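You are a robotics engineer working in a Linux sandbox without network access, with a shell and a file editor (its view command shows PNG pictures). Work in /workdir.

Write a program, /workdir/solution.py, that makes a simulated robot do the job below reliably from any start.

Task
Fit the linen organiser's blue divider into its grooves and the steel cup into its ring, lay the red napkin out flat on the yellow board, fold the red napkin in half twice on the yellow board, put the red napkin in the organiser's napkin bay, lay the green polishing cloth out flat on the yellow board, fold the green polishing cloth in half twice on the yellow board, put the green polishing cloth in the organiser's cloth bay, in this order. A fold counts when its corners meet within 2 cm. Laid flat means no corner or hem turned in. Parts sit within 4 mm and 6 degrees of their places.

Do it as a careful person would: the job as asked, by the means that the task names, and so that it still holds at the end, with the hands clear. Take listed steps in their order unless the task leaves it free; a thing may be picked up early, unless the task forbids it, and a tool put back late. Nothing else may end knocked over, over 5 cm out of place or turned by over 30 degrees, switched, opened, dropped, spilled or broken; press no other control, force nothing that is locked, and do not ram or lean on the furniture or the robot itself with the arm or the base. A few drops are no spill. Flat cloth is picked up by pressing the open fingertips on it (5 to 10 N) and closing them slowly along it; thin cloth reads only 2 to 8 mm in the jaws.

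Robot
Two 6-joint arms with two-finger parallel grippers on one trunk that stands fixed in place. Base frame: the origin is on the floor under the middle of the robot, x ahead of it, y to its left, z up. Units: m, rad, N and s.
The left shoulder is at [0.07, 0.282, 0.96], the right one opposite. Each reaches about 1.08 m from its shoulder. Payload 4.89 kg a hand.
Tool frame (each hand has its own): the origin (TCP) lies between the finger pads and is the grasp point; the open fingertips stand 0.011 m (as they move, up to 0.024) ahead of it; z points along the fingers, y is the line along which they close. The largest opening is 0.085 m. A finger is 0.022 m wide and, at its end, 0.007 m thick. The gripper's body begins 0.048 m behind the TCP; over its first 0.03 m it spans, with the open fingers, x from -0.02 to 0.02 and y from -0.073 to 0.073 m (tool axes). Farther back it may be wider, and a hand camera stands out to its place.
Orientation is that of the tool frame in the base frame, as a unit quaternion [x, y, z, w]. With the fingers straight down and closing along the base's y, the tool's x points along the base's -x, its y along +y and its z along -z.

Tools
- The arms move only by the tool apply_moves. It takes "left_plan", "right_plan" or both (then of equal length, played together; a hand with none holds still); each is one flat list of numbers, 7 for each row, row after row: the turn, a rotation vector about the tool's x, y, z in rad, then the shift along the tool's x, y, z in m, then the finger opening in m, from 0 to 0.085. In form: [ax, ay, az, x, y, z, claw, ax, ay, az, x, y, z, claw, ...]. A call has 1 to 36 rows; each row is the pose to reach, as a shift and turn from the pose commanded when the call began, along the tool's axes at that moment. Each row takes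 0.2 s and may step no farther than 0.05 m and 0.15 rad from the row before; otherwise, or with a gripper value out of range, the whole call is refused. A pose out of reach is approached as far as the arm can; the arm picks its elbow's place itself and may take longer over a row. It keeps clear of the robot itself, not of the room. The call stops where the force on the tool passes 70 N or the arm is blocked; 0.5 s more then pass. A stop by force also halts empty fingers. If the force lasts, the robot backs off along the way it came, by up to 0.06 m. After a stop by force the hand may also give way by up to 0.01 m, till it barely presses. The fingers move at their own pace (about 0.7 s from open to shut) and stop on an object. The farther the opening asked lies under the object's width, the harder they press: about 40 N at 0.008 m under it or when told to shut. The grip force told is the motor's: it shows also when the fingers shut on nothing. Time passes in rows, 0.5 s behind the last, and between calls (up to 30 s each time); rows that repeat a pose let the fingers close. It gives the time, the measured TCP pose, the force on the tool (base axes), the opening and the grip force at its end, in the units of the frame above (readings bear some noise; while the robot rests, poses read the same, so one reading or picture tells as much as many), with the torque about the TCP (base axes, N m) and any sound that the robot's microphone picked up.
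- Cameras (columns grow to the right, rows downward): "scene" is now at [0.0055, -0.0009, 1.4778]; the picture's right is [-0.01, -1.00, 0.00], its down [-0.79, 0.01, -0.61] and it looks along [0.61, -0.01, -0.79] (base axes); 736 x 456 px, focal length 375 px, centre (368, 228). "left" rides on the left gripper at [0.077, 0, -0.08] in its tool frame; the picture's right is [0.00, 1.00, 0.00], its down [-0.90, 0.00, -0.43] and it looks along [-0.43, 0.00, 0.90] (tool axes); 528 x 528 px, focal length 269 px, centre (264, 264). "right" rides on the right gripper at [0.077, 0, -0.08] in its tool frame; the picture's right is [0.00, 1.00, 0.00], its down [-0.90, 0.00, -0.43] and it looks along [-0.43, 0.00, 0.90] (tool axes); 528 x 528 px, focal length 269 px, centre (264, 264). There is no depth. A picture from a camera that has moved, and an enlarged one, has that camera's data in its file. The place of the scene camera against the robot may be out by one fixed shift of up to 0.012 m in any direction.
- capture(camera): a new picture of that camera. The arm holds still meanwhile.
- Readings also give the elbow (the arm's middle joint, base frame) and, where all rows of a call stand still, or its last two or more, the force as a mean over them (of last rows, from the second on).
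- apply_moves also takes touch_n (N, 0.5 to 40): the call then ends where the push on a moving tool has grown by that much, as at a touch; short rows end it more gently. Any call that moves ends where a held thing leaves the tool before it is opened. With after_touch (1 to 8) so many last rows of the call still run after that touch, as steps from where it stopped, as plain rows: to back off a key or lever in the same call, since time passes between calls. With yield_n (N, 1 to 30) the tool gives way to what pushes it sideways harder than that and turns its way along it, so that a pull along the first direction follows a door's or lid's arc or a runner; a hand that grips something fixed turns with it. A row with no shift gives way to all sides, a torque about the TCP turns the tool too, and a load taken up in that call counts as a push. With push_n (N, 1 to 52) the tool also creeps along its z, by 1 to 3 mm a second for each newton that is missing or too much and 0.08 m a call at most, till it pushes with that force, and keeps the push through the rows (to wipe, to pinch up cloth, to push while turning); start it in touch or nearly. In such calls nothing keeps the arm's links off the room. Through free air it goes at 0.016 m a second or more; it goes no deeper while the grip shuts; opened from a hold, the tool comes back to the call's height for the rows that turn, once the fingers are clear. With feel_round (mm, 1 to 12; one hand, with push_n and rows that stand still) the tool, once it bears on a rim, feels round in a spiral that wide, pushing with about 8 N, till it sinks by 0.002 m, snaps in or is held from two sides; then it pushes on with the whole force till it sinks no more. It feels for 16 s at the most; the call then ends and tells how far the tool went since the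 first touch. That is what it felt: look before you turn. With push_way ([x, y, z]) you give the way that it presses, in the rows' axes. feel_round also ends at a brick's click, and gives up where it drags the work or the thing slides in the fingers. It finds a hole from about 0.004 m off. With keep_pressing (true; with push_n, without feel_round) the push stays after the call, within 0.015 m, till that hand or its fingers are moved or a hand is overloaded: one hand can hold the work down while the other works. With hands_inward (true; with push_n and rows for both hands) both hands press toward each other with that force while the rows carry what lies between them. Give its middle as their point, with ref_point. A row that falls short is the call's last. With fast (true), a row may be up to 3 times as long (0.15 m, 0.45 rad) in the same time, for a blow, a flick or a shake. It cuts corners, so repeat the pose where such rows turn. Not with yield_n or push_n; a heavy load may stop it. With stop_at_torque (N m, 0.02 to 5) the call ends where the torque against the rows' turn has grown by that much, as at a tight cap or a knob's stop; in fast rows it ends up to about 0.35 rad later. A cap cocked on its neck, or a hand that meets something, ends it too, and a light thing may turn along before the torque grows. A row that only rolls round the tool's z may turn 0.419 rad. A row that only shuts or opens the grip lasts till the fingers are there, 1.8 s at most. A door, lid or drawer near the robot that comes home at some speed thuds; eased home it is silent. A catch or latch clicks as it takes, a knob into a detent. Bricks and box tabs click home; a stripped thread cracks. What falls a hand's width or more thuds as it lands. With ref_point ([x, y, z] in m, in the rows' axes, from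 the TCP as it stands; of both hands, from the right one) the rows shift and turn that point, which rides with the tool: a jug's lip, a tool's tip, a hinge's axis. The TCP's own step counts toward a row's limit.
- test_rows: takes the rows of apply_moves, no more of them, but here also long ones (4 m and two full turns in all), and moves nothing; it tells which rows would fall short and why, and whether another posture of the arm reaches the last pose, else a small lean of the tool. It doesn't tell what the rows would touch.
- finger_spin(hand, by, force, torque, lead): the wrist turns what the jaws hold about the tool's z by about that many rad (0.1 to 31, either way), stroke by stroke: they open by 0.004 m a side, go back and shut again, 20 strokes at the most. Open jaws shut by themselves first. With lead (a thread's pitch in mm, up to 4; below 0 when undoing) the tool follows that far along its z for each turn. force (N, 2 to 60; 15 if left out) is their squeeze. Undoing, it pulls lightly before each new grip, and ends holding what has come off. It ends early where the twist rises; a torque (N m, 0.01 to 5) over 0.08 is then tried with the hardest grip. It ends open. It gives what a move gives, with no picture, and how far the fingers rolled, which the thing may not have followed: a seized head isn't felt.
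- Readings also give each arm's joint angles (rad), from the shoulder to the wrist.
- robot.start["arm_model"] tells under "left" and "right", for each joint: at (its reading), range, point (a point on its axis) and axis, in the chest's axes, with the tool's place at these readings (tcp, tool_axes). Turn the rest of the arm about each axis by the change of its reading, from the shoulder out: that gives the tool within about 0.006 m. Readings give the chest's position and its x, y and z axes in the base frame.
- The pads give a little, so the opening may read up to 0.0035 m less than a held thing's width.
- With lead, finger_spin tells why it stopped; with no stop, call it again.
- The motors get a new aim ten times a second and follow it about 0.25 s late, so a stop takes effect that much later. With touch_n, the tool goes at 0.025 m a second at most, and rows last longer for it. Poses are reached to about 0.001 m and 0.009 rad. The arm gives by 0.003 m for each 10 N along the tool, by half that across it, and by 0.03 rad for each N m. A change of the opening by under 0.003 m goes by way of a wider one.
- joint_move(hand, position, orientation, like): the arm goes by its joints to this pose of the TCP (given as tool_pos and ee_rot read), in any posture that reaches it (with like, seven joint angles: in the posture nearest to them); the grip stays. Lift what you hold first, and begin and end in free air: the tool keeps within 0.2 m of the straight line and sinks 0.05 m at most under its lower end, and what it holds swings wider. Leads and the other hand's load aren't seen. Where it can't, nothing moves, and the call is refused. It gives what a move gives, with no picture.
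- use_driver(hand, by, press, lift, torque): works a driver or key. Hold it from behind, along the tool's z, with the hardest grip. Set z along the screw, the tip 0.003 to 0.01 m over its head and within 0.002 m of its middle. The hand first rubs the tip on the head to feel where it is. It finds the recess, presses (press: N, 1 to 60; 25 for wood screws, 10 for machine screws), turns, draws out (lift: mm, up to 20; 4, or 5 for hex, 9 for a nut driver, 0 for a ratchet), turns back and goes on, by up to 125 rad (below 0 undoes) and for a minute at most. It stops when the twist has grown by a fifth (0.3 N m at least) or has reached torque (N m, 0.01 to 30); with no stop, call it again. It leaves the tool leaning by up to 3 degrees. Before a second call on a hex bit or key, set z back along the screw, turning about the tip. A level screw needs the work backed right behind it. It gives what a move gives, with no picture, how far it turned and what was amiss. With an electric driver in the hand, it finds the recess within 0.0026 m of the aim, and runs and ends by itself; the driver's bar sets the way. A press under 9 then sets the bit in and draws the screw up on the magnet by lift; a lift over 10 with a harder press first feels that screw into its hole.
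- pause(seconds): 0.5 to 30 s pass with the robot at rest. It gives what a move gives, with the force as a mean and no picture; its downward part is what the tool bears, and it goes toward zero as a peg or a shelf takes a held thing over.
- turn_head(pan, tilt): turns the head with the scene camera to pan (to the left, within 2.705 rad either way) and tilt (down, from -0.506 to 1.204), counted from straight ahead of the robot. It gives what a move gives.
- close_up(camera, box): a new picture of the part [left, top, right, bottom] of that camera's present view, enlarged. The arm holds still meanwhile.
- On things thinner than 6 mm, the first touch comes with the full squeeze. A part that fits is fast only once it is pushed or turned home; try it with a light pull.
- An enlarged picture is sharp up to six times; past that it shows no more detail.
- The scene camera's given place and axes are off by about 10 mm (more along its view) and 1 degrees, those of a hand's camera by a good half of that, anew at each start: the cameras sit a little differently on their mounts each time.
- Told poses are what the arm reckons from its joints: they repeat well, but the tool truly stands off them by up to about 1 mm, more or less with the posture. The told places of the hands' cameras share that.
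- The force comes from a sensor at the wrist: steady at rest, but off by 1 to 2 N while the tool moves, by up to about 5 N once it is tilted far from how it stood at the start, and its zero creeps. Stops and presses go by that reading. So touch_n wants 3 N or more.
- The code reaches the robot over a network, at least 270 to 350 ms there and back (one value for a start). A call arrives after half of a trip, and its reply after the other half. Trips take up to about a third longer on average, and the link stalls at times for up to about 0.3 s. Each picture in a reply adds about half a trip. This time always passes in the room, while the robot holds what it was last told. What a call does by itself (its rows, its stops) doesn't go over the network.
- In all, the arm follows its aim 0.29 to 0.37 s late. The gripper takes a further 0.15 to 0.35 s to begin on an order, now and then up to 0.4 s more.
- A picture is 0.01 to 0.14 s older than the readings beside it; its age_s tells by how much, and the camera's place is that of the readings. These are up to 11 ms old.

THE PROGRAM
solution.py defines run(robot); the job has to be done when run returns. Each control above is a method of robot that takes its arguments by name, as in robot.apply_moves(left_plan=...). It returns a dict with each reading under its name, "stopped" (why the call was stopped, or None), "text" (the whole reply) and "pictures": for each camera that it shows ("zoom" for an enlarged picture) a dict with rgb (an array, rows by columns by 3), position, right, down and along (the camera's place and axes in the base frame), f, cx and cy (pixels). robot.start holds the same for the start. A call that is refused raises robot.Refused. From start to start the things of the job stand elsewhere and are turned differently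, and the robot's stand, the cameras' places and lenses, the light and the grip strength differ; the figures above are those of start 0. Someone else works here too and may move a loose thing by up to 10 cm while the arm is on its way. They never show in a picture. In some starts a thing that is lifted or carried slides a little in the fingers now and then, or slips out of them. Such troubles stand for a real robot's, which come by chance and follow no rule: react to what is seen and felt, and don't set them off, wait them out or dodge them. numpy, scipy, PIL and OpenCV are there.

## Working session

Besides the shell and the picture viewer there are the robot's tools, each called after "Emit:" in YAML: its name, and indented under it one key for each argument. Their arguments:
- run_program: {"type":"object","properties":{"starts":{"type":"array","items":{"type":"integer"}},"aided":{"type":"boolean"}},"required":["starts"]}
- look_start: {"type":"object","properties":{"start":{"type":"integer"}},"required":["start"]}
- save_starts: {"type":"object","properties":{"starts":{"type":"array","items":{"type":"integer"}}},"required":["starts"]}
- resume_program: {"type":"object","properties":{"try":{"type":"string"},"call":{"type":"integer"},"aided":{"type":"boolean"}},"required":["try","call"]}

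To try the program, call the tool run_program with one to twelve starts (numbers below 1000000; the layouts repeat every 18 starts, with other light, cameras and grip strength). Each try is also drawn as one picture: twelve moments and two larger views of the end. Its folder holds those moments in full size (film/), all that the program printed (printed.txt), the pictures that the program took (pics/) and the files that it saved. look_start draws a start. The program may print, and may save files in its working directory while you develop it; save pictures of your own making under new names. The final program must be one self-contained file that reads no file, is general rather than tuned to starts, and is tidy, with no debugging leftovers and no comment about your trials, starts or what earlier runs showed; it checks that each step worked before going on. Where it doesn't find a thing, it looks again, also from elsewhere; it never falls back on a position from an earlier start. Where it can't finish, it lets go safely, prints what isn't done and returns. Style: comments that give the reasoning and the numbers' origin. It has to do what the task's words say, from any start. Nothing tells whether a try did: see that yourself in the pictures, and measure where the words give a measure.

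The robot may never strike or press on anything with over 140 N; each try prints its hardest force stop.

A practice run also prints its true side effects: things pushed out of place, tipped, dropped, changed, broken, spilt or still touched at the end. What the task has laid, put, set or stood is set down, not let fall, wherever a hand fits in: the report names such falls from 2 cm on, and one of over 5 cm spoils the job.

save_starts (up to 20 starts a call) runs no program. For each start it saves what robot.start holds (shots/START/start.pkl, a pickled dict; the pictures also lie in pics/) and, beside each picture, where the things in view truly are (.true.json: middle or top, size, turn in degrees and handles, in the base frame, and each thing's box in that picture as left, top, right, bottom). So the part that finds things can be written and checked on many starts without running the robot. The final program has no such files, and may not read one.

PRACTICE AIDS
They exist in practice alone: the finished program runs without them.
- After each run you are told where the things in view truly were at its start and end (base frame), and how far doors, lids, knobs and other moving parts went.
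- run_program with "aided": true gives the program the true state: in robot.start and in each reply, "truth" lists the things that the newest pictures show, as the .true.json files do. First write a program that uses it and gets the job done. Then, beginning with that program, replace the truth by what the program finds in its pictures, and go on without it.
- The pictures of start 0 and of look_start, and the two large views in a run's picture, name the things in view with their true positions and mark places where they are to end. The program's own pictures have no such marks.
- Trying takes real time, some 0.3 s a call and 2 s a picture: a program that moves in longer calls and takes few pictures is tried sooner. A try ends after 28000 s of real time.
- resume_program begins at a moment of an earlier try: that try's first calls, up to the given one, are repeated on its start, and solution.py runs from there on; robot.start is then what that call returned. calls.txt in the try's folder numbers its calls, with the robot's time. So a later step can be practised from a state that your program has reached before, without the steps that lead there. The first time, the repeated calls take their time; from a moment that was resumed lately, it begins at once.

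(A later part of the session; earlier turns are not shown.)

```bash
cd /workdir && cat dev/src/c_vision.py dev/src/d_eyes.py
```

```text
# ---------------------------------------------------------------- seeing

# Hue range (degrees) and least saturation; wide enough for the cameras' colour casts.
# The blue limit leaves out the pale blue of the next table.
COLOURS = {'yellow': (40, 72, .24), 'red': (-20, 16, .42), 'green': (110, 180, .20), 'blue': (190, 235, .34)}


def disc(radius):
    return cv2.getStructuringElement(cv2.MORPH_ELLIPSE, (2 * radius + 1,) * 2)


def blobs(mask):
    """The outer contours in a mask, largest first."""
    found = cv2.findContours(mask.astype(np.uint8), cv2.RETR_EXTERNAL, cv2.CHAIN_APPROX_NONE)[0]
    return sorted((contour[:, 0] for contour in found), key=cv2.contourArea, reverse=True)


def rectangle(points):
    """Middle, angle of the long side and (long, short) sizes of the least rectangle round the points."""
    middle, size, angle = cv2.minAreaRect(np.float32(points)[:, :2] * 1000)
    angle = np.radians(angle) + (np.pi / 2 if size[1] > size[0] else 0)
    return flat(middle) / 1000, wrap(angle, np.pi), np.sort(size)[::-1] / 1000


class View:
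    """A picture with its camera, which `locate` sets in the board frame."""

    def __init__(self, camera, picture):
        self.camera, self.rgb, self.f = camera, picture['rgb'], picture['f']
        self.centre = np.array([picture['cx'], picture['cy']]) - .5
        self.told = np.array(picture['position']), np.column_stack([picture[k] for k in ('right', 'down', 'along')])
        self.outlines = {}

    def locate(self, origin, axes, mount):
        """`mount` is how the camera truly sits against its told place: a shift and a turn."""
        place, R = self.told
        self.place = (place + R @ mount[:3] - origin) @ axes
        self.R = axes.T @ R @ Rotation.from_rotvec(mount[3:]).as_matrix()
        return self

    def pixels(self, points):
        seen = (points - self.place) @ self.R
        return self.centre + self.f * seen[..., :2] / np.maximum(seen[..., 2:], 1e-3)

    def cast(self, pixels, z):
        """Where the pixels' rays meet the level plane at this height."""
        rays = np.c_[(pixels - self.centre) / self.f, np.ones(len(pixels))] @ self.R.T
        return self.place + rays * ((z - self.place[2]) / np.minimum(rays[:, 2:], -1e-3))

    def plan(self, image, z, middle, half, step):
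        """The image as seen straight down on a level plane; columns follow u and rows follow v."""
        u, v = np.meshgrid(*(m + np.arange(-half, half + step / 2, step) for m in middle[:2]))
        where = self.pixels(np.dstack([u, v, np.full_like(u, z)])).astype(np.float32)
        return cv2.remap(np.float32(image), where[..., 0], where[..., 1], cv2.INTER_LINEAR)

    def mask(self, colour):
        low, high, least = COLOURS[colour]
        smooth = cv2.GaussianBlur(np.float32(self.rgb) / 255, (0, 0), .8)
        hue, saturation, value = np.moveaxis(cv2.cvtColor(smooth, cv2.COLOR_RGB2HSV), -1, 0)
        return ((hue - low) % 360 < high - low) & (saturation > least) & (value > .15)

    def outline(self, colour):
        """Points where the colour falls to half its strength, to a quarter of a pixel."""
        if colour not in self.outlines:
            r, g, b = np.moveaxis(cv2.GaussianBlur(np.float32(self.rgb), (0, 0), .7), -1, 0)
            strength = {'yellow': g - b, 'red': r - g, 'green': g - r}[colour]
            inner = cv2.erode(np.float32(self.mask(colour)), disc(1))
            level = cv2.blur(strength * inner, (21, 21)) / np.maximum(cv2.blur(inner, (21, 21)), 1e-3)
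            share = cv2.resize(np.where(level > 5, strength / np.maximum(level, 5), 0), None, fx=4, fy=4)
            edges = [(edge[::16] - 1.5) / 4 for edge in blobs(share > .5) if cv2.contourArea(edge) > 2000]
            self.outlines[colour] = self.within(np.vstack(edges + [np.zeros((0, 2))]))
        return self.outlines[colour]

    def within(self, pixels):
        return pixels[((pixels > 3) & (pixels < np.array(self.rgb.shape[1::-1]) - 4)).all(1)]

    def outside(self, colour, z, middle, yaw, half):
        """The colour's outline on a plane, and how many pixels it lies outside a rectangle there."""
        points = self.cast(self.outline(colour), z)
        beyond = (np.abs(((points - middle) @ spin(UP, yaw))[:, :2]) - half).max(1)
        return points, beyond * self.f / np.linalg.norm(points - self.place, axis=1)

    def board_errors(self):
        """The cloths hide the board's -u edge, so that one is left out."""
        points, errors = self.outside('yellow', 0, 0, 0, BOARD)
        return np.where(points[:, 0] > -.09, errors, 1e3)

    def label_errors(self, organiser):
        middle, yaw = flat(organiser), organiser[2]
        return np.concatenate([self.outside(colour, FLOOR, middle + spin(UP, yaw) @ place, yaw, LABEL)[1]
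                               for colour, place in LABELS.items()])

    def organiser_guess(self):
        """The organiser's (u, v, yaw) from a patch of the size of one of its labels, or None."""
        for colour, place in LABELS.items():
            for edge in blobs(cv2.morphologyEx(np.uint8(self.mask(colour)), cv2.MORPH_CLOSE, disc(2)))[:8]:
                middle, yaw, size = rectangle(self.cast(edge, FLOOR))
                if np.abs(size / LABEL / 2 - 1).max() < .17 and middle[0] > BOARD[0] and abs(yaw) < .7:
                    return np.r_[(middle - spin(UP, yaw) @ place)[:2], yaw]
        return None

    def divider_errors(self, edge, middle, R):
        """How many pixels each edge point lies outside the outline of a divider in this pose."""
        signs = np.array([(a, b, c) for a in (-1, 1) for b in (-1, 1) for c in (-1, 1)])
        corners = self.pixels(middle + (signs * DIVIDER) @ R.T)
        hull = corners[cv2.convexHull(np.float32(corners), returnPoints=False)[:, 0]]
        sides = np.roll(hull, -1, 0) - hull
        normals = sides[:, ::-1] * [1, -1] / np.linalg.norm(sides, axis=1)[:, None]
        return (edge @ normals.T - (hull * normals).sum(1)).max(1)

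    def divider_edge(self):
        pieces = [edge for edge in blobs(self.mask('blue')) if len(edge) > 60]
        return self.within(np.vstack(pieces + [np.zeros((0, 2))]))[::2]

    def upright_divider(self, foot):
        """The (u, v, yaw) of the divider, standing with its lower edge at this height, or None."""
        edge, best = self.divider_edge(), (0, None)

        def errors(x):
            return self.divider_errors(edge, flat(x) + UP * (foot + DIVIDER[2]), spin(UP, x[2]))
        for piece in blobs(self.mask('blue'))[:3]:
            top = self.cast(piece, foot + 2 * DIVIDER[2])
            middle, yaw, size = rectangle(top)
            if not .09 < size[0] < .22:
                continue
            # Cast on the plane of the top edge, the side face falls toward the camera.
            away = spin(UP, yaw) @ V
            away *= np.sign(away @ (middle - self.place))
            middle = middle + away * (size[1] / 2 - DIVIDER[1])
            pose = fit(errors, [*middle[:2], yaw], [.03, .03, .2], (30, 20, 12, 8, 5, 3, 3, 3))
            best = max(best, ((np.abs(errors(pose)) < 2).sum() * 2 / len(piece), pose), key=lambda b: b[0])
        # The face that the yellow board lights may not show as blue, and then half the outline fits.
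        return best[1] if best[0] > .33 else None

    def divider_ends(self, pose, foot):
        """Where the divider's top edge ends, along its length from `pose`; nan for an end out of view."""
        turn, along = spin(UP, pose[2]), np.arange(-.11, .11, .0002)
        line = flat(pose) + UP * (foot + 2 * DIVIDER[2]) + np.outer(along, turn @ U)
        where = np.float32([self.pixels(line + turn @ V * side) for side in (-.001, 0, .001)])
        blue = cv2.remap(np.float32(self.rgb[..., 2]) - self.rgb[..., 0], where[..., 0], where[..., 1],
                         cv2.INTER_LINEAR, borderValue=np.nan).mean(0)
        ends = []
        for order in (slice(None), slice(None, None, -1)):
            strength = np.nan_to_num(blue[order])
            near = np.argmax(strength > 45)
            # Half way between the ground and the edge's own blue, 2 to 5 mm inside.
            level = (strength[near + 10:near + 25].mean() + strength[max(near - 20, 0)]) / 2 if near < 600 else np.inf
            first = np.argmax(strength > level)
            ends.append(along[order][first] if first > 10 and np.isfinite(blue[order][first - 10]) else np.nan)
        return np.array(ends)

    def cloth(self, colour, low=(-.5, -.4), high=(.17, .4), least=7000):
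        """The outline of the largest piece of this cloth between two places, or None."""
        def above(mask):
            return np.uint8(self.plan(mask, .002, (0, 0), .5, .001) > .5)
        places = np.dstack(np.meshgrid(*[np.arange(-500, 501) / 1000] * 2))
        piece = above(self.mask(colour)) & ((places > low) & (places < high)).all(2)
        piece = cv2.morphologyEx(cv2.morphologyEx(piece, cv2.MORPH_OPEN, disc(1)), cv2.MORPH_CLOSE, disc(9))
        # The green cloth has a pale border, 10 mm wide. On the board, a hem ends where the yellow begins.
        piece = cv2.dilate(piece, np.ones((21, 21) if colour == 'green' else (1, 1)))
        piece |= cv2.dilate(piece, disc(5)) & (np.abs(places) < BOARD - .003).all(2)
        piece &= ~above(np.any([self.mask(other) for other in COLOURS if other != colour], 0))
        edges = blobs(cv2.morphologyEx(piece, cv2.MORPH_OPEN, disc(1)))
        if edges and cv2.contourArea(edges[0]) > least:
            return np.c_[edges[0] / 1000 - .5, np.zeros(len(edges[0]))]
        return None

    def rim_scores(self, z, middle, half, step):
        """For each place in a square, the share of a circle of the cup's size that shows as an edge."""
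        margin = int(round(CUP_RADIUS / step)) + 4
        image = cv2.GaussianBlur(self.plan(np.sqrt(self.rgb / 255), z, middle, half + margin * step, step), (0, 0), .8)
        gu, gv = (cv2.Sobel(image, cv2.CV_32F, *order, scale=1 / 8) for order in ((1, 0), (0, 1)))
        # Edge directions as doubled angles: the steel is lighter than its ground here, darker there.
        cosine, sine, power = (gu * gu - gv * gv).sum(2), (2 * gu * gv).sum(2), (gu * gu + gv * gv).sum(2)
        power += (12 * step) ** 2 * 3
        u, v = np.meshgrid(*[np.arange(-margin, margin + 1) * step] * 2)
        ring = np.exp(-((np.hypot(u, v) - CUP_RADIUS + .0005) / .0012) ** 2)
        angle = 2 * np.arctan2(v, u)
        scores = sum(cv2.filter2D(part / power, -1, np.float32(ring * wave(angle) / ring.sum()))
                     for part, wave in ((cosine, np.cos), (sine, np.sin)))
        return scores[margin:-margin, margin:-margin]


def cup_rim(views, z, middle, half, step=.001):
    """The best place for the cup's rim at this height in a square, and its score from 0 to 1."""
    scores = np.mean([view.rim_scores(z, middle, half, step) for view in views], 0)
    row, column = np.unravel_index(scores.argmax(), scores.shape)
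    return flat(middle) + flat(np.array([column, row]) * step - half), scores.max()


class Eyes:
    """Takes pictures, and finds the board frame and how the hand cameras sit on their mounts."""

    # Camera place, heading and lean of the survey. Opposite headings tell a camera's own shift
    # from the board's, and the spread of places tells its roll from the board's turn.
    SURVEY = {
        RIGHT: [((.17, -.10, .27), V, 0), ((.26, -.07, .20), V, 0), ((.25, 0, .27), -U, 0), ((.12, .02, .20), U, 0),
                ((.03, 0, .27), U, 0), ((-.06, .04, .24), V, .2)],
        LEFT: [((-.08, -.03, .22), V, 0), ((-.10, 0, .27), U, 0), ((-.03, .18, .27), -V, 0), ((.15, .05, .21), -U, -.35),
               ((-.12, .15, .22), U, 0), ((-.30, .02, .30), U, 0)]}

    OVER_BAYS = (.25, .02, .27), -U, -.2

    def __init__(self, hands):
        self.hands = hands
        self.mounts = {camera: np.zeros(6) for camera in (LEFT, RIGHT, 'scene')}
        self.organiser = None       # (u, v, yaw)
        self.edge = None            # the v of the table's front edge

    def placed(self, view):
        hands = self.hands
        origin = hands.origin - hands.axes @ hands.offset.get(view.camera, np.zeros(3))
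        return view.locate(origin, hands.axes, self.mounts[view.camera])

    def snap(self, camera):
        return self.placed(View(camera, self.hands.call('capture', camera=camera)['pictures'][camera]))

    def look(self, hand, place, way, lean=0.):
        """Bring a hand's camera to this place and take a picture."""
        R = heading(way, lean)
        self.hands.travel({hand: (np.array(place) - R @ CAMERA, R, OPEN)})
        return self.snap(hand)

    def in_organiser(self, place):
        return flat(self.organiser) + spin(UP, self.organiser[2]) @ place

    def sight_board(self):
        """A first board frame from the head camera, good to some 3 cm. The labels tell which way is u."""
        hands, view = self.hands, self.snap('scene')
        heights = np.arange(.55, .95, .002)
        for edge in blobs(view.mask('yellow'))[:2]:
            # The board's known size tells its height.
            view.locate(np.zeros(3), np.eye(3), np.zeros(6))
            z = min(heights, key=lambda z: abs(rectangle(view.cast(edge, z))[2].sum() - 2 * BOARD.sum()))
            middle, yaw, size = rectangle(view.cast(edge, z))
            for quarter in range(4 if np.abs(size - 2 * BOARD).max() < .02 else 0):
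                origin, axes = middle + UP * z, spin(UP, yaw + quarter * np.pi / 2)
                self.organiser = view.locate(origin, axes, np.zeros(6)).organiser_guess()
                if self.organiser is not None:
                    hands.origin, hands.axes = origin, axes
                    return True
        return False

    def find_board(self):
        hands = self.hands
        if self.sight_board():
            return
        # The hands may hide the labels: take them up and aside, then look round.
        hands.go({hand: [(flat(hands.pos(hand)) + UP * 1.08, None, None), (np.array([.5, side, 1.08]), None, None)]
                  for hand, side in ((LEFT, .42), (RIGHT, -.5))})
        for pan, tilt in ((0, .9), (-.3, .8), (.3, .8), (-.8, .8), (.8, .8), (0, .6)):
            hands.call('turn_head', pan=pan, tilt=tilt)
            if self.sight_board():
                return
        raise Unfinished('the yellow board and the organiser were not found')

    def touch_board(self):
        """No picture from above tells the board's height from the camera's, so feel it."""
        hands = self.hands
        hands.travel({RIGHT: (np.array([.03, -.04, .07]), heading(V), 0.)})
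        for _ in range(3):
            if hands.go({RIGHT: (hands.pos(RIGHT) - UP * .05, None, None)}, step=.005, touch_n=4):
                hands.press(RIGHT, 4, 5)
                hands.origin = hands.origin + UP * hands.pos(RIGHT)[2]
                return
        raise Unfinished('the board was not felt where it was seen')

    def touch_edge(self):
        """Feel for the table's front edge with the shut fingertips, from the open side."""
        hands, R = self.hands, spin(U, 1.) @ heading(U)
        hands.travel({RIGHT: (np.array([.12, -BOARD[1] - .07, TABLE - .016]), R, 0.)})
        if not hands.go({RIGHT: (hands.pos(RIGHT) + V * .07, None, None)}, step=.004, touch_n=4):
            raise Unfinished("the table's edge was not felt before the board")
        # What touches is the upper finger's outer edge.
        self.edge = hands.pos(RIGHT)[1] + FINGER * np.cos(1.)
        hands.go({RIGHT: (hands.pos(RIGHT) - V * .02, None, None)})

    def calibrate(self, views):
        """Fit the board frame, the organiser and both camera mounts to the edges in these pictures."""
        hands = self.hands
        origin, axes = hands.origin, hands.axes

        def errors(x, labels):
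            hands.origin, hands.axes = origin + axes @ flat(x), axes @ spin(UP, x[2])
            self.organiser, self.mounts[LEFT], self.mounts[RIGHT] = x[3:6], x[6:12], x[12:18]
            hands.offset[LEFT] = flat(x[20:])       # the arms may differ by 2 mm; the right one sets the frame
            # Two numbers are how far each camera's blur moves an edge, in pixels.
            return np.concatenate([
                np.r_[self.placed(view).board_errors(), view.label_errors(self.organiser) if labels else []]
                - x[18 + (view.camera == RIGHT)] for view in views])
        spread = [.03, .03, .05] * 2 + [.005, .005, .01, .008, .008, .008] * 2 + [.3, .3, .002, .002]
        # The frame comes first, or the mounts would take up its error. The labels come last: they are
        # narrower than the first frame may be off.
        x = np.zeros(len(spread))
        x[:3] = fit(lambda frame: errors(np.r_[frame, x[3:]], False), x[:3], spread[:3], (60, 60, 50, 40, 30, 30, 25, 25))
        x = fit(lambda x: errors(x, False), x, spread, (25, 25, 20, 20, 15, 12, 8, 5))
        errors(x, False)
        guesses = [guess for guess in (view.organiser_guess() for view in views) if guess is not None]
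        if not guesses:
            return False
        x[3:6] = np.median(guesses, 0)
        x = fit(lambda x: errors(x, True), x, spread, (10, 8, 5, 3, 2, 2, 1.5, 1.5))
        misfit = np.abs(errors(x, True))
        # With a right fit, most points that lie near an edge lie on it.
        return (misfit < 1).sum() > max(120 * len(views), .7 * (misfit < 4).sum())

    def survey(self):
        hands = self.hands
        self.find_board()
        hands.park(*HANDS)
        self.touch_board()
        for _ in range(2):
            views = []
            for hand, stations in self.SURVEY.items():
                views += [self.look(hand, *station) for station in stations]
                hands.park(hand)
            if self.calibrate(views):
                return self.touch_edge()
        raise Unfinished('the pictures of the board and the organiser do not agree')

    def read_labels(self, views):
        """The organiser's (u, v, yaw) as these pictures show it, or None. A cloth may cover one label."""
        guesses = [guess for guess in (view.organiser_guess() for view in views) if guess is not None]
        if not guesses:
            return None
        return fit(lambda x: np.concatenate([view.label_errors(x) for view in views]),
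                   np.median(guesses, 0), [.02, .02, .1], (12, 8, 5, 3, 2, 2))

    def find_organiser(self):
        """The organiser is loose, so look anew where it is. Returns the pictures."""
        self.hands.park(LEFT)
        for stations in ((((.17, -.10, .27), V), ((.12, .02, .20), U), self.OVER_BAYS), (((.12, -.05, .36), U),)):
            views = [self.look(RIGHT, *station) for station in stations]
            organiser = self.read_labels(views)
            if organiser is not None:
                self.organiser = organiser
                return views
        raise Unfinished('the organiser was not found')
```

```bash
cd /workdir && cat dev/src/e_parts.py dev/src/g_run.py; cat dev/dbg.py dev/hooks.py dev/t3.py dev/x12.py; cat dev/reach.py; cat dev/tab.py
```

```text
# ---------------------------------------------------------------- the divider and the cup

class Parts:
    """Fits the two rigid parts. Each has about 1 mm of play in its place."""

    BITE = .027     # how far the fingertips reach down past a part's top; the cup allows 0.028
    HOVER = .055    # the fingertips' height over the grasp, for the last look

    def __init__(self, hands, eyes):
        self.hands, self.eyes = hands, eyes

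    def take(self, hand, point, R, least, most):
        """Come down on a part and close on it. False if it is not there with the right width."""
        hands, claw = self.hands, self.hands.claw[hand]
        hands.go({hand: (point + UP * (self.BITE + .012), R, None)}, hold=1)
        hands.go({hand: (point, R, None)}, step=.005, hold=1, touch_n=6)
        if np.linalg.norm(hands.pos(hand) - point) < .003:
            hands.grip(0, hand)
            if least < hands.gap(hand) < most:
                return True
            hands.grip(claw, hand)
        hands.go({hand: (point + UP * self.HOVER, R, None)})
        return False

    def insert(self, hand, seat, R, depth):
        """Lower the held part into a pocket this deep, till the hand is at `seat`. True if it got there.

        The organiser is loose and the divider turns in the fingers under 2 N at one end. So the part
        goes only 2 mm in at first, and is led round on the rim till the force is gone.
        """
        hands = self.hands
        for _ in range(2):      # the second move takes out what the first one missed
            hands.go({hand: (seat + UP * (depth + .003), R, None)}, step=.01, hold=3)
        free, before = hands.force(hand)[2], UP * .005
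        for offset in [np.zeros(3)] + [spin(UP, turn * np.pi / 4) @ U * radius
                                       for radius in (.0012, .0024) for turn in range(8)]:
            if hands.go({hand: (hands.pos(hand) + offset - before, None, None)}, step=.002, hold=4):
                return False
            before = offset
            if hands.force(hand)[2] - free < .7:
                hands.go({hand: (hands.pos(hand) - UP * (depth + .002), None, None)}, step=.004, touch_n=6)
                hands.press(hand, 10, 6)
                return hands.gap(hand) > .001 and hands.pos(hand)[2] - seat[2] < .004
        return False

    def let_go(self, hand, claw):
        hands = self.hands
        hands.go({hand: (hands.pos(hand) + UP * .003, None, None)})
        hands.grip(claw, hand)
        hands.go({hand: (hands.pos(hand) + UP * self.HOVER, None, None)}, step=.02, hold=1)

    def put_back(self, hand, point, R, claw):
        """Stand a part where it was taken from, to take it anew."""
        hands = self.hands
        hands.go({hand: [(flat(hands.pos(hand)) + UP * (point[2] + .045), None, None), (point + UP * .045, R, None),
                         (point + UP * .025, R, None)]}, step=.025, hold=2)
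        hands.go({hand: (point - UP * .004, R, None)}, step=.004, touch_n=8)
        self.let_go(hand, claw)

    # The divider is held by its faces, with the camera on the side away from the robot: there the
    # camera rises as the hand leans out to reach the grooves.

    def divider_grasp(self, pose, offset, lean):
        turn = spin(UP, pose[2])
        height = DIVIDER_FOOT + 2 * DIVIDER[2] - self.BITE
        return flat(pose) + turn @ U * offset + UP * height, turn @ heading(-U, -lean)

    def divider_hold(self, pose):
        """The hand, and the most central and upright hold, that reaches both the divider and its grooves."""
        for lean, offset in ((0, 0), (.2, -.01), (.35, -.02), (.5, -.03), (.65, -.05), (.8, -.05)):
            for hand in (RIGHT, LEFT):
                holds = [self.divider_grasp(place, offset, lean) for place in (pose, self.eyes.organiser)]
                if all(self.hands.reaches(hand, point + UP * rise, R) for point, R in holds for rise in (0, self.HOVER)):
                    return hand, offset, lean
        raise Unfinished('no hand reaches both the divider and its grooves')

    def find_divider(self):
        for hand, place, way in ((LEFT, (-.05, .14, .26), U), (RIGHT, (.15, -.05, .30), V), (LEFT, (-.2, .05, .33), U)):
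            self.hands.park(*set(HANDS) - {hand})
            pose = self.eyes.look(hand, place, way).upright_divider(DIVIDER_FOOT)
            if pose is not None:
                return pose
        raise Unfinished('the divider was not found standing')

    def seat_divider(self, hand, offset, lean):
        """Carry the divider over its grooves, a little above the walls, and lower it in. True if it went in."""
        hands, eyes, rise = self.hands, self.eyes, UP * (WALL + .008)
        height = hands.pos(hand)[2] + FLOOR - DIVIDER_FOOT
        hands.go({hand: (hands.pos(hand) + rise, None, None)}, step=.025)
        for _ in range(3):
            seat, R = self.divider_grasp(eyes.organiser, offset, lean)
            seat[2] = height
            hands.go({hand: (seat + rise, R, None)}, step=.025, hold=2)
            seen = eyes.read_labels([eyes.snap(hand)])
            if seen is None or not hands.holds(hand):
                return False
            if np.abs((seen - eyes.organiser) / [.004, .004, .03]).max() < 1:
                return self.insert(hand, seat, R, WALL - FLOOR)
            eyes.organiser = seen       # it has been moved
        return False

    def divider_seated(self, hand):
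        """Whether the divider's top edge runs between the labels and ends where it should."""
        view = self.eyes.snap(hand)
        seen = self.eyes.read_labels([view])
        return seen is not None and abs(view.divider_ends(seen, FLOOR)[1] - DIVIDER[0]) < .004

    def fit_divider(self):
        hands, eyes = self.hands, self.eyes
        pose = None
        for _ in range(8):
            pose = self.find_divider() if pose is None else pose
            hand, offset, lean = self.divider_hold(pose)
            hands.park(*set(HANDS) - {hand})
            point, R = self.divider_grasp(pose, offset, lean)
            hands.travel({hand: (point + UP * self.HOVER, R, .06)})
            view = eyes.snap(hand)
            aim, pose = pose, view.upright_divider(DIVIDER_FOOT)
            if pose is None or np.linalg.norm((pose - aim)[:2]) > .01:
                continue
            ends = view.divider_ends(pose, DIVIDER_FOOT)
            if abs(ends[1] - ends[0] - 2 * DIVIDER[0]) < .005:
                pose += spin(UP, pose[2]) @ U * ends.mean()
            point, R = self.divider_grasp(pose, offset, lean)
            if not self.take(hand, point, R, .001, .008):
                continue
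            point, R = hands.pos(hand), hands.rot(hand)
            if self.seat_divider(hand, (point - flat(pose)) @ spin(UP, pose[2]) @ U, lean):
                self.let_go(hand, .04)
                if self.divider_seated(hand):
                    return
            elif hands.holds(hand):
                self.put_back(hand, point, R, .06)
            eyes.find_organiser()
            pose = None
        raise Unfinished('the divider would not go into its grooves')

    # The cup is held across, with the hand leaning straight away from its arm's base if need be.

    def cup_grasp(self, hand, place, foot, lean):
        return flat(place) + UP * (foot + CUP_HEIGHT - self.BITE), heading(self.hands.outward(hand, place), lean)

    def cup_hold(self, place):
        for lean in (0, .15, .3, .45, .6):
            for hand in HANDS:
                holds = [self.cup_grasp(hand, at, TABLE, lean) for at in (place, self.eyes.in_organiser(RING))]
                if all(self.hands.reaches(hand, point + UP * rise, R) for point, R in holds for rise in (0, self.HOVER)):
                    return hand, lean
        raise Unfinished('no hand reaches both the cup and its ring')

    def find_cup(self):
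        """Where the cup stands, and whether the green hem is at its wall.

        Only the cup's rim is a circle of its size in the same place from two sides.
        """
        for hand, middle, half in ((LEFT, (-.11, .17), .14), (LEFT, (-.1, .05), .25), (RIGHT, (.18, .05), .18)):
            self.hands.park(*set(HANDS) - {hand})
            views = [self.eyes.look(hand, (middle[0] - .06, middle[1] + side, .16 + half), U) for side in (-.05, .03)]
            place, score = cup_rim(views, TABLE + CUP_HEIGHT, middle, half)
            if score > .5:
                cloth = views[1].cloth('green')
                return place, cloth is not None and np.linalg.norm(cloth - place, axis=1).min() < CUP_RADIUS + .008
        raise Unfinished('the cup was not found standing')

    def take_cup(self, hand, place, R):
        """Aim anew from right above the cup and take it. Returns the grasp point, or None."""
        hands, height = self.hands, ground(place) + CUP_HEIGHT
        hands.park(*set(HANDS) - {hand})
        hands.travel({hand: (place + UP * (height - self.BITE + self.HOVER), R, OPEN)})
        place, score = cup_rim([self.eyes.snap(hand)], height, place, .012, .0004)
        point = place + UP * (height - self.BITE)
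        return point if score > .45 and self.take(hand, point, R, .044, .054) else None

    def free_cup(self, place):
        """A hem that is caught on the cup would come along with it, but it slides off over the rim.

        So tip the cup toward the cloth, hold the cloth down, draw the cup away and stand it on the board.
        """
        hands = self.hands
        lean = next((lean for lean in (.5, .4, .3) if hands.reaches(LEFT, place + UP * .1, heading(-U, lean))), .2)
        R, tilt = heading(-U, lean), lean + .9      # past a lean of 0.9 the forearm nears the table
        point = self.take_cup(LEFT, place, R)
        if point is None:
            return
        edge = flat(point) - U * CUP_RADIUS + UP * TABLE
        turns = [(part, spin(-V, tilt * part)) for part in np.linspace(0, 1, 15)]
        arc = [(edge + UP * .003 + np.array([.04, 0, .012]) * part + turn @ (point - edge), turn @ R, 0.)
               for part, turn in turns]
        if not hands.play({LEFT: arc}):
            pin, pinning = place + np.array([-.06, -.11, TABLE]), heading(V, .6)
            hands.travel({RIGHT: (pin + np.array([0, -.06, .1]), pinning, .02)}, hold=0)
            hands.go({RIGHT: [(pin + UP * height, None, None) for height in (.025, .015, .008)]}, hold=1)
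            hands.press(RIGHT, 8, 6)
            hands.go({LEFT: [(hands.pos(LEFT) + U * x + UP * .012, None, None) for x in (.04, .125)]}, step=.005, touch_n=8)
            hands.go({RIGHT: (pin + np.array([0, -.06, .1]), None, None)}, step=.025)
            hands.park(RIGHT)
        if hands.gap(LEFT) > .04:
            spot = np.array([-.07, .04, CUP_HEIGHT - self.BITE])
            hands.go({LEFT: [(flat(hands.pos(LEFT)) * [1, 0, 0] + spot * [0, 1, 1] + UP * .015, None, None),
                             (spot + UP * .012, R, None)]}, step=.015, hold=1)
            hands.go({LEFT: (spot - UP * .003, None, None)}, step=.004, touch_n=5)
        self.let_go(LEFT, OPEN)

    def fit_cup(self):
        hands, eyes = self.hands, self.eyes
        for _ in range(8):
            place, caught = self.find_cup()
            if caught:
                self.free_cup(place)
                continue
            eyes.find_organiser()
            hand, lean = self.cup_hold(place)
            R = self.cup_grasp(hand, place, TABLE, lean)[1]
            point = self.take_cup(hand, place, R)
            if point is None:
                continue
            seat, turned = self.cup_grasp(hand, eyes.in_organiser(RING), FLOOR, lean)
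            hands.go({hand: [(flat(point) + UP * (seat[2] + .031), None, None), (seat + UP * .031, turned, None)]},
                     step=.02, hold=1)
            if hands.gap(hand) < .04:
                hands.grip(OPEN, hand)
            elif self.insert(hand, seat, turned, RING_TOP - FLOOR):
                self.let_go(hand, OPEN)
                place, score = cup_rim([eyes.snap(hand)], FLOOR + CUP_HEIGHT, seat, .012, .0004)
                eyes.find_organiser()
                if score > .45 and np.linalg.norm(place - eyes.in_organiser(RING)) < .005:
                    return
            else:
                self.put_back(hand, point, R, OPEN)
        raise Unfinished('the cup would not go into its ring')


# ---------------------------------------------------------------- the job

def withdraw(hands):
    """Set down on the board whatever a hand still holds, and take both hands clear."""
    for hand, u in ((RIGHT, .08), (LEFT, -.08)):
        if hands.holds(hand):
            hands.travel({hand: (U * u + UP * hands.CLEAR, hands.rot(hand), 0.)})
            hands.go({hand: (U * u, None, None)}, step=.005, touch_n=5)
            hands.grip(OPEN, hand)
        hands.park(hand)


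def run(robot):
    hands = Hands(robot)
    eyes = Eyes(hands)
    parts, cloths = Parts(hands, eyes), Cloths(hands, eyes)
    steps = [('find the board and the organiser', eyes.survey),
             ('fit the divider', parts.fit_divider), ('fit the cup', parts.fit_cup)]
    for colour in CLOTHS:
        steps += [(f'{verb} the {colour} cloth', partial(step, colour))
                  for verb, step in (('lay out', cloths.lay_out), ('fold', cloths.fold_once),
                                     ('fold again', cloths.fold_again), ('put away', cloths.stow))]
    for done, (_, step) in enumerate(steps):
        try:
            step()
        except (Unfinished, robot.Refused) as reason:
            print(f'Stopped: {reason}. Not done: ' + ', '.join(name for name, _ in steps[done:]) + '.')
            break
    try:
        if eyes.organiser is not None:      # before that there is no board frame, and nothing is held
            withdraw(hands)
    except (Unfinished, robot.Refused) as reason:
        print(f'The hands could not be taken clear: {reason}.')
# ---- dev hooks
import os, re, pickle, functools, traceback, builtins
np.set_printoptions(precision=1, suppress=True, linewidth=200)
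_log = open('log.txt', 'a'); D = {'truth': {}, 'n': 0, 'depth': 0}
def log(*a): _log.write(' '.join(str(x) for x in a) + '\n'); _log.flush()
def print(*a): log('PRINT', *a); builtins.print(*a)
def start_no(): return int(re.search(r'start(\d+)', os.getcwd()).group(1))
def next_variant():
    q = open('/workdir/dev/queue').read().split(); open('/workdir/dev/queue', 'w').write(' '.join(q[1:])); log('VARIANT', q[0]); return q[0]
def fmt(x):
    if isinstance(x, np.ndarray): return '[' + ','.join('%.1f' % (1000 * v) for v in x.ravel()) + ']' if x.size <= 12 and x.shape != (3, 3) else '.'
    if isinstance(x, (float, np.floating)): return '%.4g' % x
    if isinstance(x, (tuple, list)): return '(' + ' '.join(fmt(v) for v in x) + ')' if len(x) < 9 else '..'
    if isinstance(x, dict): return '{' + ' '.join(f'{k}:{fmt(v)}' for k, v in x.items()) + '}'
    if isinstance(x, (str, int, bool, np.bool_)) or x is None: return str(x)
    return '.'
def trace(cls, *names):
    for name in names:
        f = getattr(cls, name) if cls else globals()[name]
        def w(*a, f=f, name=name, **k):
            r = f(*a, **k); log('%4.0f c%d' % (D['hands'].last['clock'], D['n']), name, *[s for s in map(fmt, a) if s != '.'], '->', fmt(r)); return r
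        setattr(cls, name, w) if cls else globals().__setitem__(name, w)
_call = Hands.call
def call(self, control, **a):
    D['hands'] = self; rep = _call(self, control, **a); D['n'] += 1
    for t in rep.get('truth') or []: D['truth'][t['name']] = t
    for l in rep.get('text', '').split('\n'):
        if l and not l.startswith(('clock', 'left_', 'right_', 'chest', 'head pan', 'left joints allow', 'right joints allow')) and 'picture' not in l[:40] and l != 'taken' and 'stops so far' not in l and 'as much as' not in l and 'cx and cy' not in l: log('     c%d TEXT' % D['n'], l[:170])
    return rep
Hands.call = call
_snap = Eyes.snap
def snap(self, camera):
    v = _snap(self, camera); D['eyes'] = self
    pickle.dump((v.__dict__, dict(D['truth']), self.hands.origin, self.hands.axes), open('v%03d.pkl' % D['n'], 'wb')); return v
Eyes.snap = snap
def true(name):
    t = D['truth'].get(name); h = D['hands']
    if t: log('     TRUE', name, fmt(h.local(t.get('centre') or t['top'])), 'yaw %.1f' % np.degrees(wrap(np.radians(t['yaw']) - bearing(h.axes[:, 0]), np.pi)), 'tilt', t.get('tilt'))
def save_state(eyes): pickle.dump((eyes.hands.origin, eyes.hands.axes, eyes.mounts, eyes.organiser, eyes.hands.offset, eyes.edge), open(f'/workdir/dev/state/{start_no()}.pkl', 'wb'))
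def load_state(eyes): eyes.hands.origin, eyes.hands.axes, eyes.mounts, eyes.organiser, eyes.hands.offset, eyes.edge = (pickle.load(open(f'/workdir/dev/state/{start_no()}.pkl', 'rb')) + (eyes.hands.offset, -.177))[:6]
RED_, GREEN_ = 'red napkin', 'green polishing cloth'
def tcloth(name, tag=''):
    t = D['truth'].get(name); h = D['hands']
    if not t: return
    c = h.local(t['own_corners']); d = lambda i, j: round(1000 * np.linalg.norm(c[i] - c[j]))
    log('     TRUE', tag, name[:3], *['%d,%d,%d' % tuple((x * 1000).round()) for x in c], 'top', round((t['top_z'] - h.origin[2]) * 1000), 'open', t['lies_open'], '| 01,23:', d(0, 1), d(2, 3), '03,12:', d(0, 3), d(1, 2), '02,13:', d(0, 2), d(1, 3))
NAME = [RED_]
def tc(tag):
    t = D['truth'].get(NAME[0]); h = D['hands']
    if not t: return
    c = h.local(t['own_corners'])
    log(' ', 'c%d' % D['n'], tag, *['%d,%d,%d' % tuple((x * 1000).round()) for x in c], 'top %d' % round((t['top_z'] - h.origin[2]) * 1000), *['%s %.1f' % (k[0], h.gap(k) * 1000) for k in HANDS if h.gap(k) < .01])
def after(cls, *names):
    for name in names:
        f = getattr(cls, name)
        def w(*a, f=f, name=name, **k):
            r = f(*a, **k); tc(name); return r
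        setattr(cls, name, w)
after(Cloths, 'slide', 'scoop', 'draw_out')
_co = corners_of
def corners_of(o, a):
    c = _co(o, a); log('     seen', *['%d,%d' % tuple((x[:2] * 1000).round()) for x in c]); return c
def result(tag):
    t = D['truth'].get(NAME[0]); h = D['hands']
    if not t: return
    c = h.local(t['own_corners']); d = lambda i, j: round(1000 * np.linalg.norm(c[i] - c[j]))
    if tag == 'flat': r = min(d(i, (i + 1) % 4) for i in range(4)), min(d(0, 2), d(1, 3))
    elif tag == 'f1': r = d(0, 3), d(1, 2), ' '.join('%d,%d' % tuple(((c[i] - c[j])[:2] * 1000).round()) for i, j in ((0, 3), (1, 2)))
    else: r = max(d(i, j) for i in range(4) for j in range(4)), ' '.join('%d,%d' % tuple(((x - c.mean(0))[:2] * 1000).round()) for x in c)
    log('RES', NAME[0][:3], tag, 'c%d' % D['n'], *r, 'top', round((t['top_z'] - h.origin[2]) * 1000))
def results(name, tag):
    f = getattr(Cloths, name)
    def w(self, colour):
        NAME[0] = RED_ if colour == 'red' else GREEN_
        try: f(self, colour)
        finally: result(tag)
    setattr(Cloths, name, w)
STEPS = ('lay_out', 'fold_once', 'fold_again', 'stow')
for n_, t_ in zip(STEPS, ('flat', 'f1', 'f2', 'bay')): results(n_, t_)
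def cloth_steps(cloths, colour, first=0):
    if first: cloths.look(colour)
    for n in STEPS[first:]: getattr(cloths, n)(colour)
def setup(robot):
    hands = Hands(robot); eyes = Eyes(hands); load_state(eyes); D['hands'] = hands
    for k in HANDS:
        if hands.gap(k) < .008: hands.claw[k] = 0.
    return hands, eyes, Cloths(hands, eyes)
_carry = Cloths.carry
def carry(self, *a, **k):
    r = _carry(self, *a, **k)
    if r: log('RES carry stopped', r)
    if VERB: tc('carry')
    return r
Cloths.carry = carry; VERB = []
trace(Parts, 'put_back', 'free_cup', 'divider_seated', 'insert')
trace(Cloths, 'arch', 'zip_over', 'retreat')
def then(cls, name, g):
    f = getattr(cls, name)
    def w(self): f(self); g(self)
    setattr(cls, name, w)
then(Eyes, 'survey', lambda e: (save_state(e), log('RES edge', fmt(e.edge), fmt(e.hands.offset[LEFT]))))
then(Parts, 'fit_divider', lambda p: true('divider'))
then(Parts, 'fit_cup', lambda p: (true('straw cup'), save_state(p.eyes), log('RES parts c%d' % D['n'])))
_run = run
def run(robot):
    try: _run(robot)
    except Exception: log('RES', traceback.format_exc()[-500:])
def run(robot):
    hands, eyes, cl = setup(robot)
    VERB.append(1)
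    try:
        colour, first, *a = next_variant().split(',')
        Cloths.P.update({k: float(v) for k, v in (x.split('=') for x in a)})
        cloth_steps(cl, colour, int(first))
    except Exception: log(traceback.format_exc()[-400:])
import sys; sys.path.insert(0,'/workdir/dev')
from pv import *
import json
def H(n):
    class R: start=pickle.load(open(f'/workdir/shots/{n}/start.pkl','rb'))
    h=Hands(R); t=[x for x in json.load(open(f'/workdir/shots/{n}/pics/000_scene.true.json'))['things'] if x['name']=='yellow board'][0]
    h.origin=np.array(t['centre'] if 'centre' in t else t['top']); h.axes=spin(UP,-np.pi/4); return h
HS=[H(n) for n in range(18)]
def rolled(cam,way,a): return spin(np.cross(-UP,way),a)@heading(cam)
def chk(tag,hand,p,R):
    bad=[n for n,h in enumerate(HS) if not h.reaches(hand,np.array(p,float),R)]
    print(tag,hand,p,'bad',bad)
def ik(h,hand,point,R):
    arm=h.arms[hand]; tcp=h.origin+h.axes@(point-R[:,2]*TIP); R=h.axes@R; angles=arm.rest.copy()
    for _ in range(60):
        at,turned,points,axes=arm.forward(angles)
        error=np.r_[tcp-at,Rotation.from_matrix(R@turned.T).as_rotvec()*.3]
        if np.linalg.norm(error)<3e-4: return angles,h.local(points),axes@h.axes
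        J=np.c_[np.cross(axes,at-points),axes*.3].T
        step=J.T@np.linalg.solve(J@J.T+1e-4*np.eye(6),error); angles+=step*min(1,.5/np.abs(step).max()); angles[2]=max(angles[2],.02)
def rolled(cam,way,a,lean=0): return spin(np.cross(-UP,way),a)@heading(cam,lean)
def balls(h,hand,point,R):
    s=ik(h,hand,np.array(point,float),R)
    if s is None: return None
    a,p,ax=s; wc=np.array(point)-R[:,2]*WRIST; n=unit(p[1]-p[0]); out=[]
    for A,B,r in ((p[0]-UP*.15,p[0],.07),(p[0],p[1]+n*.02,.06),(p[1],p[2]+n*.131,.055),(p[2]+n*.15,p[2],.055),(p[2],p[3],.04),(p[3]-n*.02,p[4],.04),(p[4]-unit(wc-p[4])*.01,wc,.04),(wc-R[:,2]*.02,point-R[:,2]*.09,.042)):
        out+=[np.r_[A+(B-A)*t,r] for t in np.linspace(0,1,12)]
    return np.array(out),a
def clear(h,l,r):
    A=balls(h,LEFT,*l); B=balls(h,RIGHT,*r)
    if A is None or B is None or not h.reaches(LEFT,np.array(l[0]),l[1]) or not h.reaches(RIGHT,np.array(r[0]),r[1]): return -9
    A,B=A[0],B[0]; return (np.linalg.norm(A[:,None,:3]-B[None,:,:3],axis=2)-A[:,None,3]-B[None,:,3]).min()
def path(h,hand,a,b,n=12):
    s=h.split(hand,*a); c=h.split(hand,*b)-s; out=[]
    for part in np.linspace(0,1,n):
        angle,*tilt=s+c*part; out.append((a[0]+(b[0]-a[0])*part,Rotation.from_rotvec(tilt).as_matrix()@heading([np.cos(angle),np.sin(angle)])))
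    return out
import json,numpy as np
for i in range(18):
    T={}
    for c in ('scene','left','right'):
        for t in json.load(open(f'shots/{i}/pics/000_{c}.true.json'))['things']: T[t['name']]=t
    b=T['yellow board']; a=np.radians(b['yaw']); u=np.array([np.cos(a),np.sin(a)]); v=np.array([-np.sin(a),np.cos(a)]); o=np.array(b['top'][:2])
    f=lambda p:'%4d,%4d,%3d'%(1000*(np.array(p[:2])-o)@u,1000*(np.array(p[:2])-o)@v,1000*p[2]-741)
    print('%2d'%i,o,'R',*[f(p)+'|' for p in T['red napkin']['own_corners']],'G',*[f(p)+'|' for p in T['green polishing cloth']['own_corners']])
```

```bash
cd /workdir; python3 dev/tab.py
```

```text
 0 [ 0.721 -0.081] R -418,-171,-24| -185,-200,-43| -125,  16,  6| -368,  72,  0| G -406,  -4,-26| -159,   4,  4| -166, 266,  0| -405, 257,-32|
 1 [ 0.721 -0.01 ] R -365,-198,-40| -116,-193,-32| -124,  36,  4| -373,  26,  0| G -405,   0, -7| -147,  21,  6| -163, 283,  0| -408, 262,-30|
 2 [ 0.686 -0.045] R -403,-200,-14| -156,-198,-39| -134,  26,  7| -381,  46,  0| G -411,  19,-43| -182, -21,  0| -137, 236,  0| -393, 276, -9|
 3 [ 0.651 -0.01 ] R -357,-208,-32| -111,-183, -1| -149,  66,  5| -394,  25, -1| G -407,  19,-34| -169,  25,  1| -171, 287,  0| -406, 280,-38|
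 4 [ 0.651 -0.081] R -372,-184,  0| -123,-183, -1| -120,  68,  4| -369,  67,  0| G -406,  33,-51| -188,  -5,  0| -146, 253,  0| -398, 284,-23|
 5 [ 0.686 -0.187] R -410,-197,-11| -164,-193,-47| -132,  20,  7| -379,  48,  0| G -405, -19, -8| -149,   6,  6| -171, 267,  0| -410, 242,-33|
 6 [0.651 0.061] R -379,-202,-35| -130,-197,-24| -143,  43,  7| -391,  28, -1| G -409,  16,-30| -167,  13,  2| -160, 276,  0| -406, 279,-26|
 7 [ 0.686 -0.187] R -418,-175,-30| -187,-204,-36| -136,  23,  8| -381,  71,  0| G -417,  31,-34| -176,   0,  1| -139, 259,  0| -392, 284,-24|
 8 [ 0.757 -0.045] R -410,-178,-24| -171,-192, -2| -154,  59,  0| -398,  72,-12| G -415,  14,-25| -167,  12,  1| -161, 274,  0| -404, 275,-31|
 9 [ 0.721 -0.01 ] R -412,-194, -8| -165,-200,-20| -149,  43,  5| -395,  56, -5| G -412,  -7,-11| -156,  13,  4| -173, 274,  0| -408, 253,-38|
10 [0.721 0.061] R -360,-200,-42| -114,-192, -9| -146,  55,  6| -392,  21, -1| G -409,  -7, -7| -151,   1,  5| -156, 264,  0| -411, 254,-17|
11 [ 0.651 -0.151] R -376,-178,  0| -127,-190, -2| -111,  60,  4| -361,  72,  0| G -414,  24,-30| -169,   4,  1| -146, 263,  0| -400, 278,-23|
12 [ 0.651 -0.01 ] R -415,-193, -6| -168,-198,-42| -133,  23,  7| -380,  55,  0| G -392,  14,  1| -132,  12,  8| -126, 275,  0| -386, 276, -5|
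13 [0.686 0.025] R -416,-198, -7| -168,-200,-31| -148,  33,  5| -395,  51, -3| G -419,  26,-20| -166,  18,  1| -156, 281,  0| -403, 274,-36|
14 [ 0.721 -0.081] R -406,-194,-31| -159,-195,-43| -142,  25,  6| -391,  40, -1| G -411, -15, -3| -153, -38,  5| -126, 222,  0| -385, 246,  0|
15 [ 0.651 -0.01 ] R -413,-204,-36| -165,-196,-33| -168,  33,  0| -408,  27,-22| G -417,  -7,-26| -169, -16,  1| -157, 245,  0| -410, 254,-19|
16 [ 0.615 -0.116] R -412,-203, -8| -164,-199,-10| -164,  49,  0| -410,  47,-11| G -405, -12, -2| -146,   0,  6| -152, 261,  0| -409, 251,-11|
17 [0.651 0.061] R -406,-202,-29| -173,-200,-23| -163,  41,  0| -410,  48, -9| G -392, -17,  1| -134,  15,  6| -164, 276,  0| -411, 243,-24|
```

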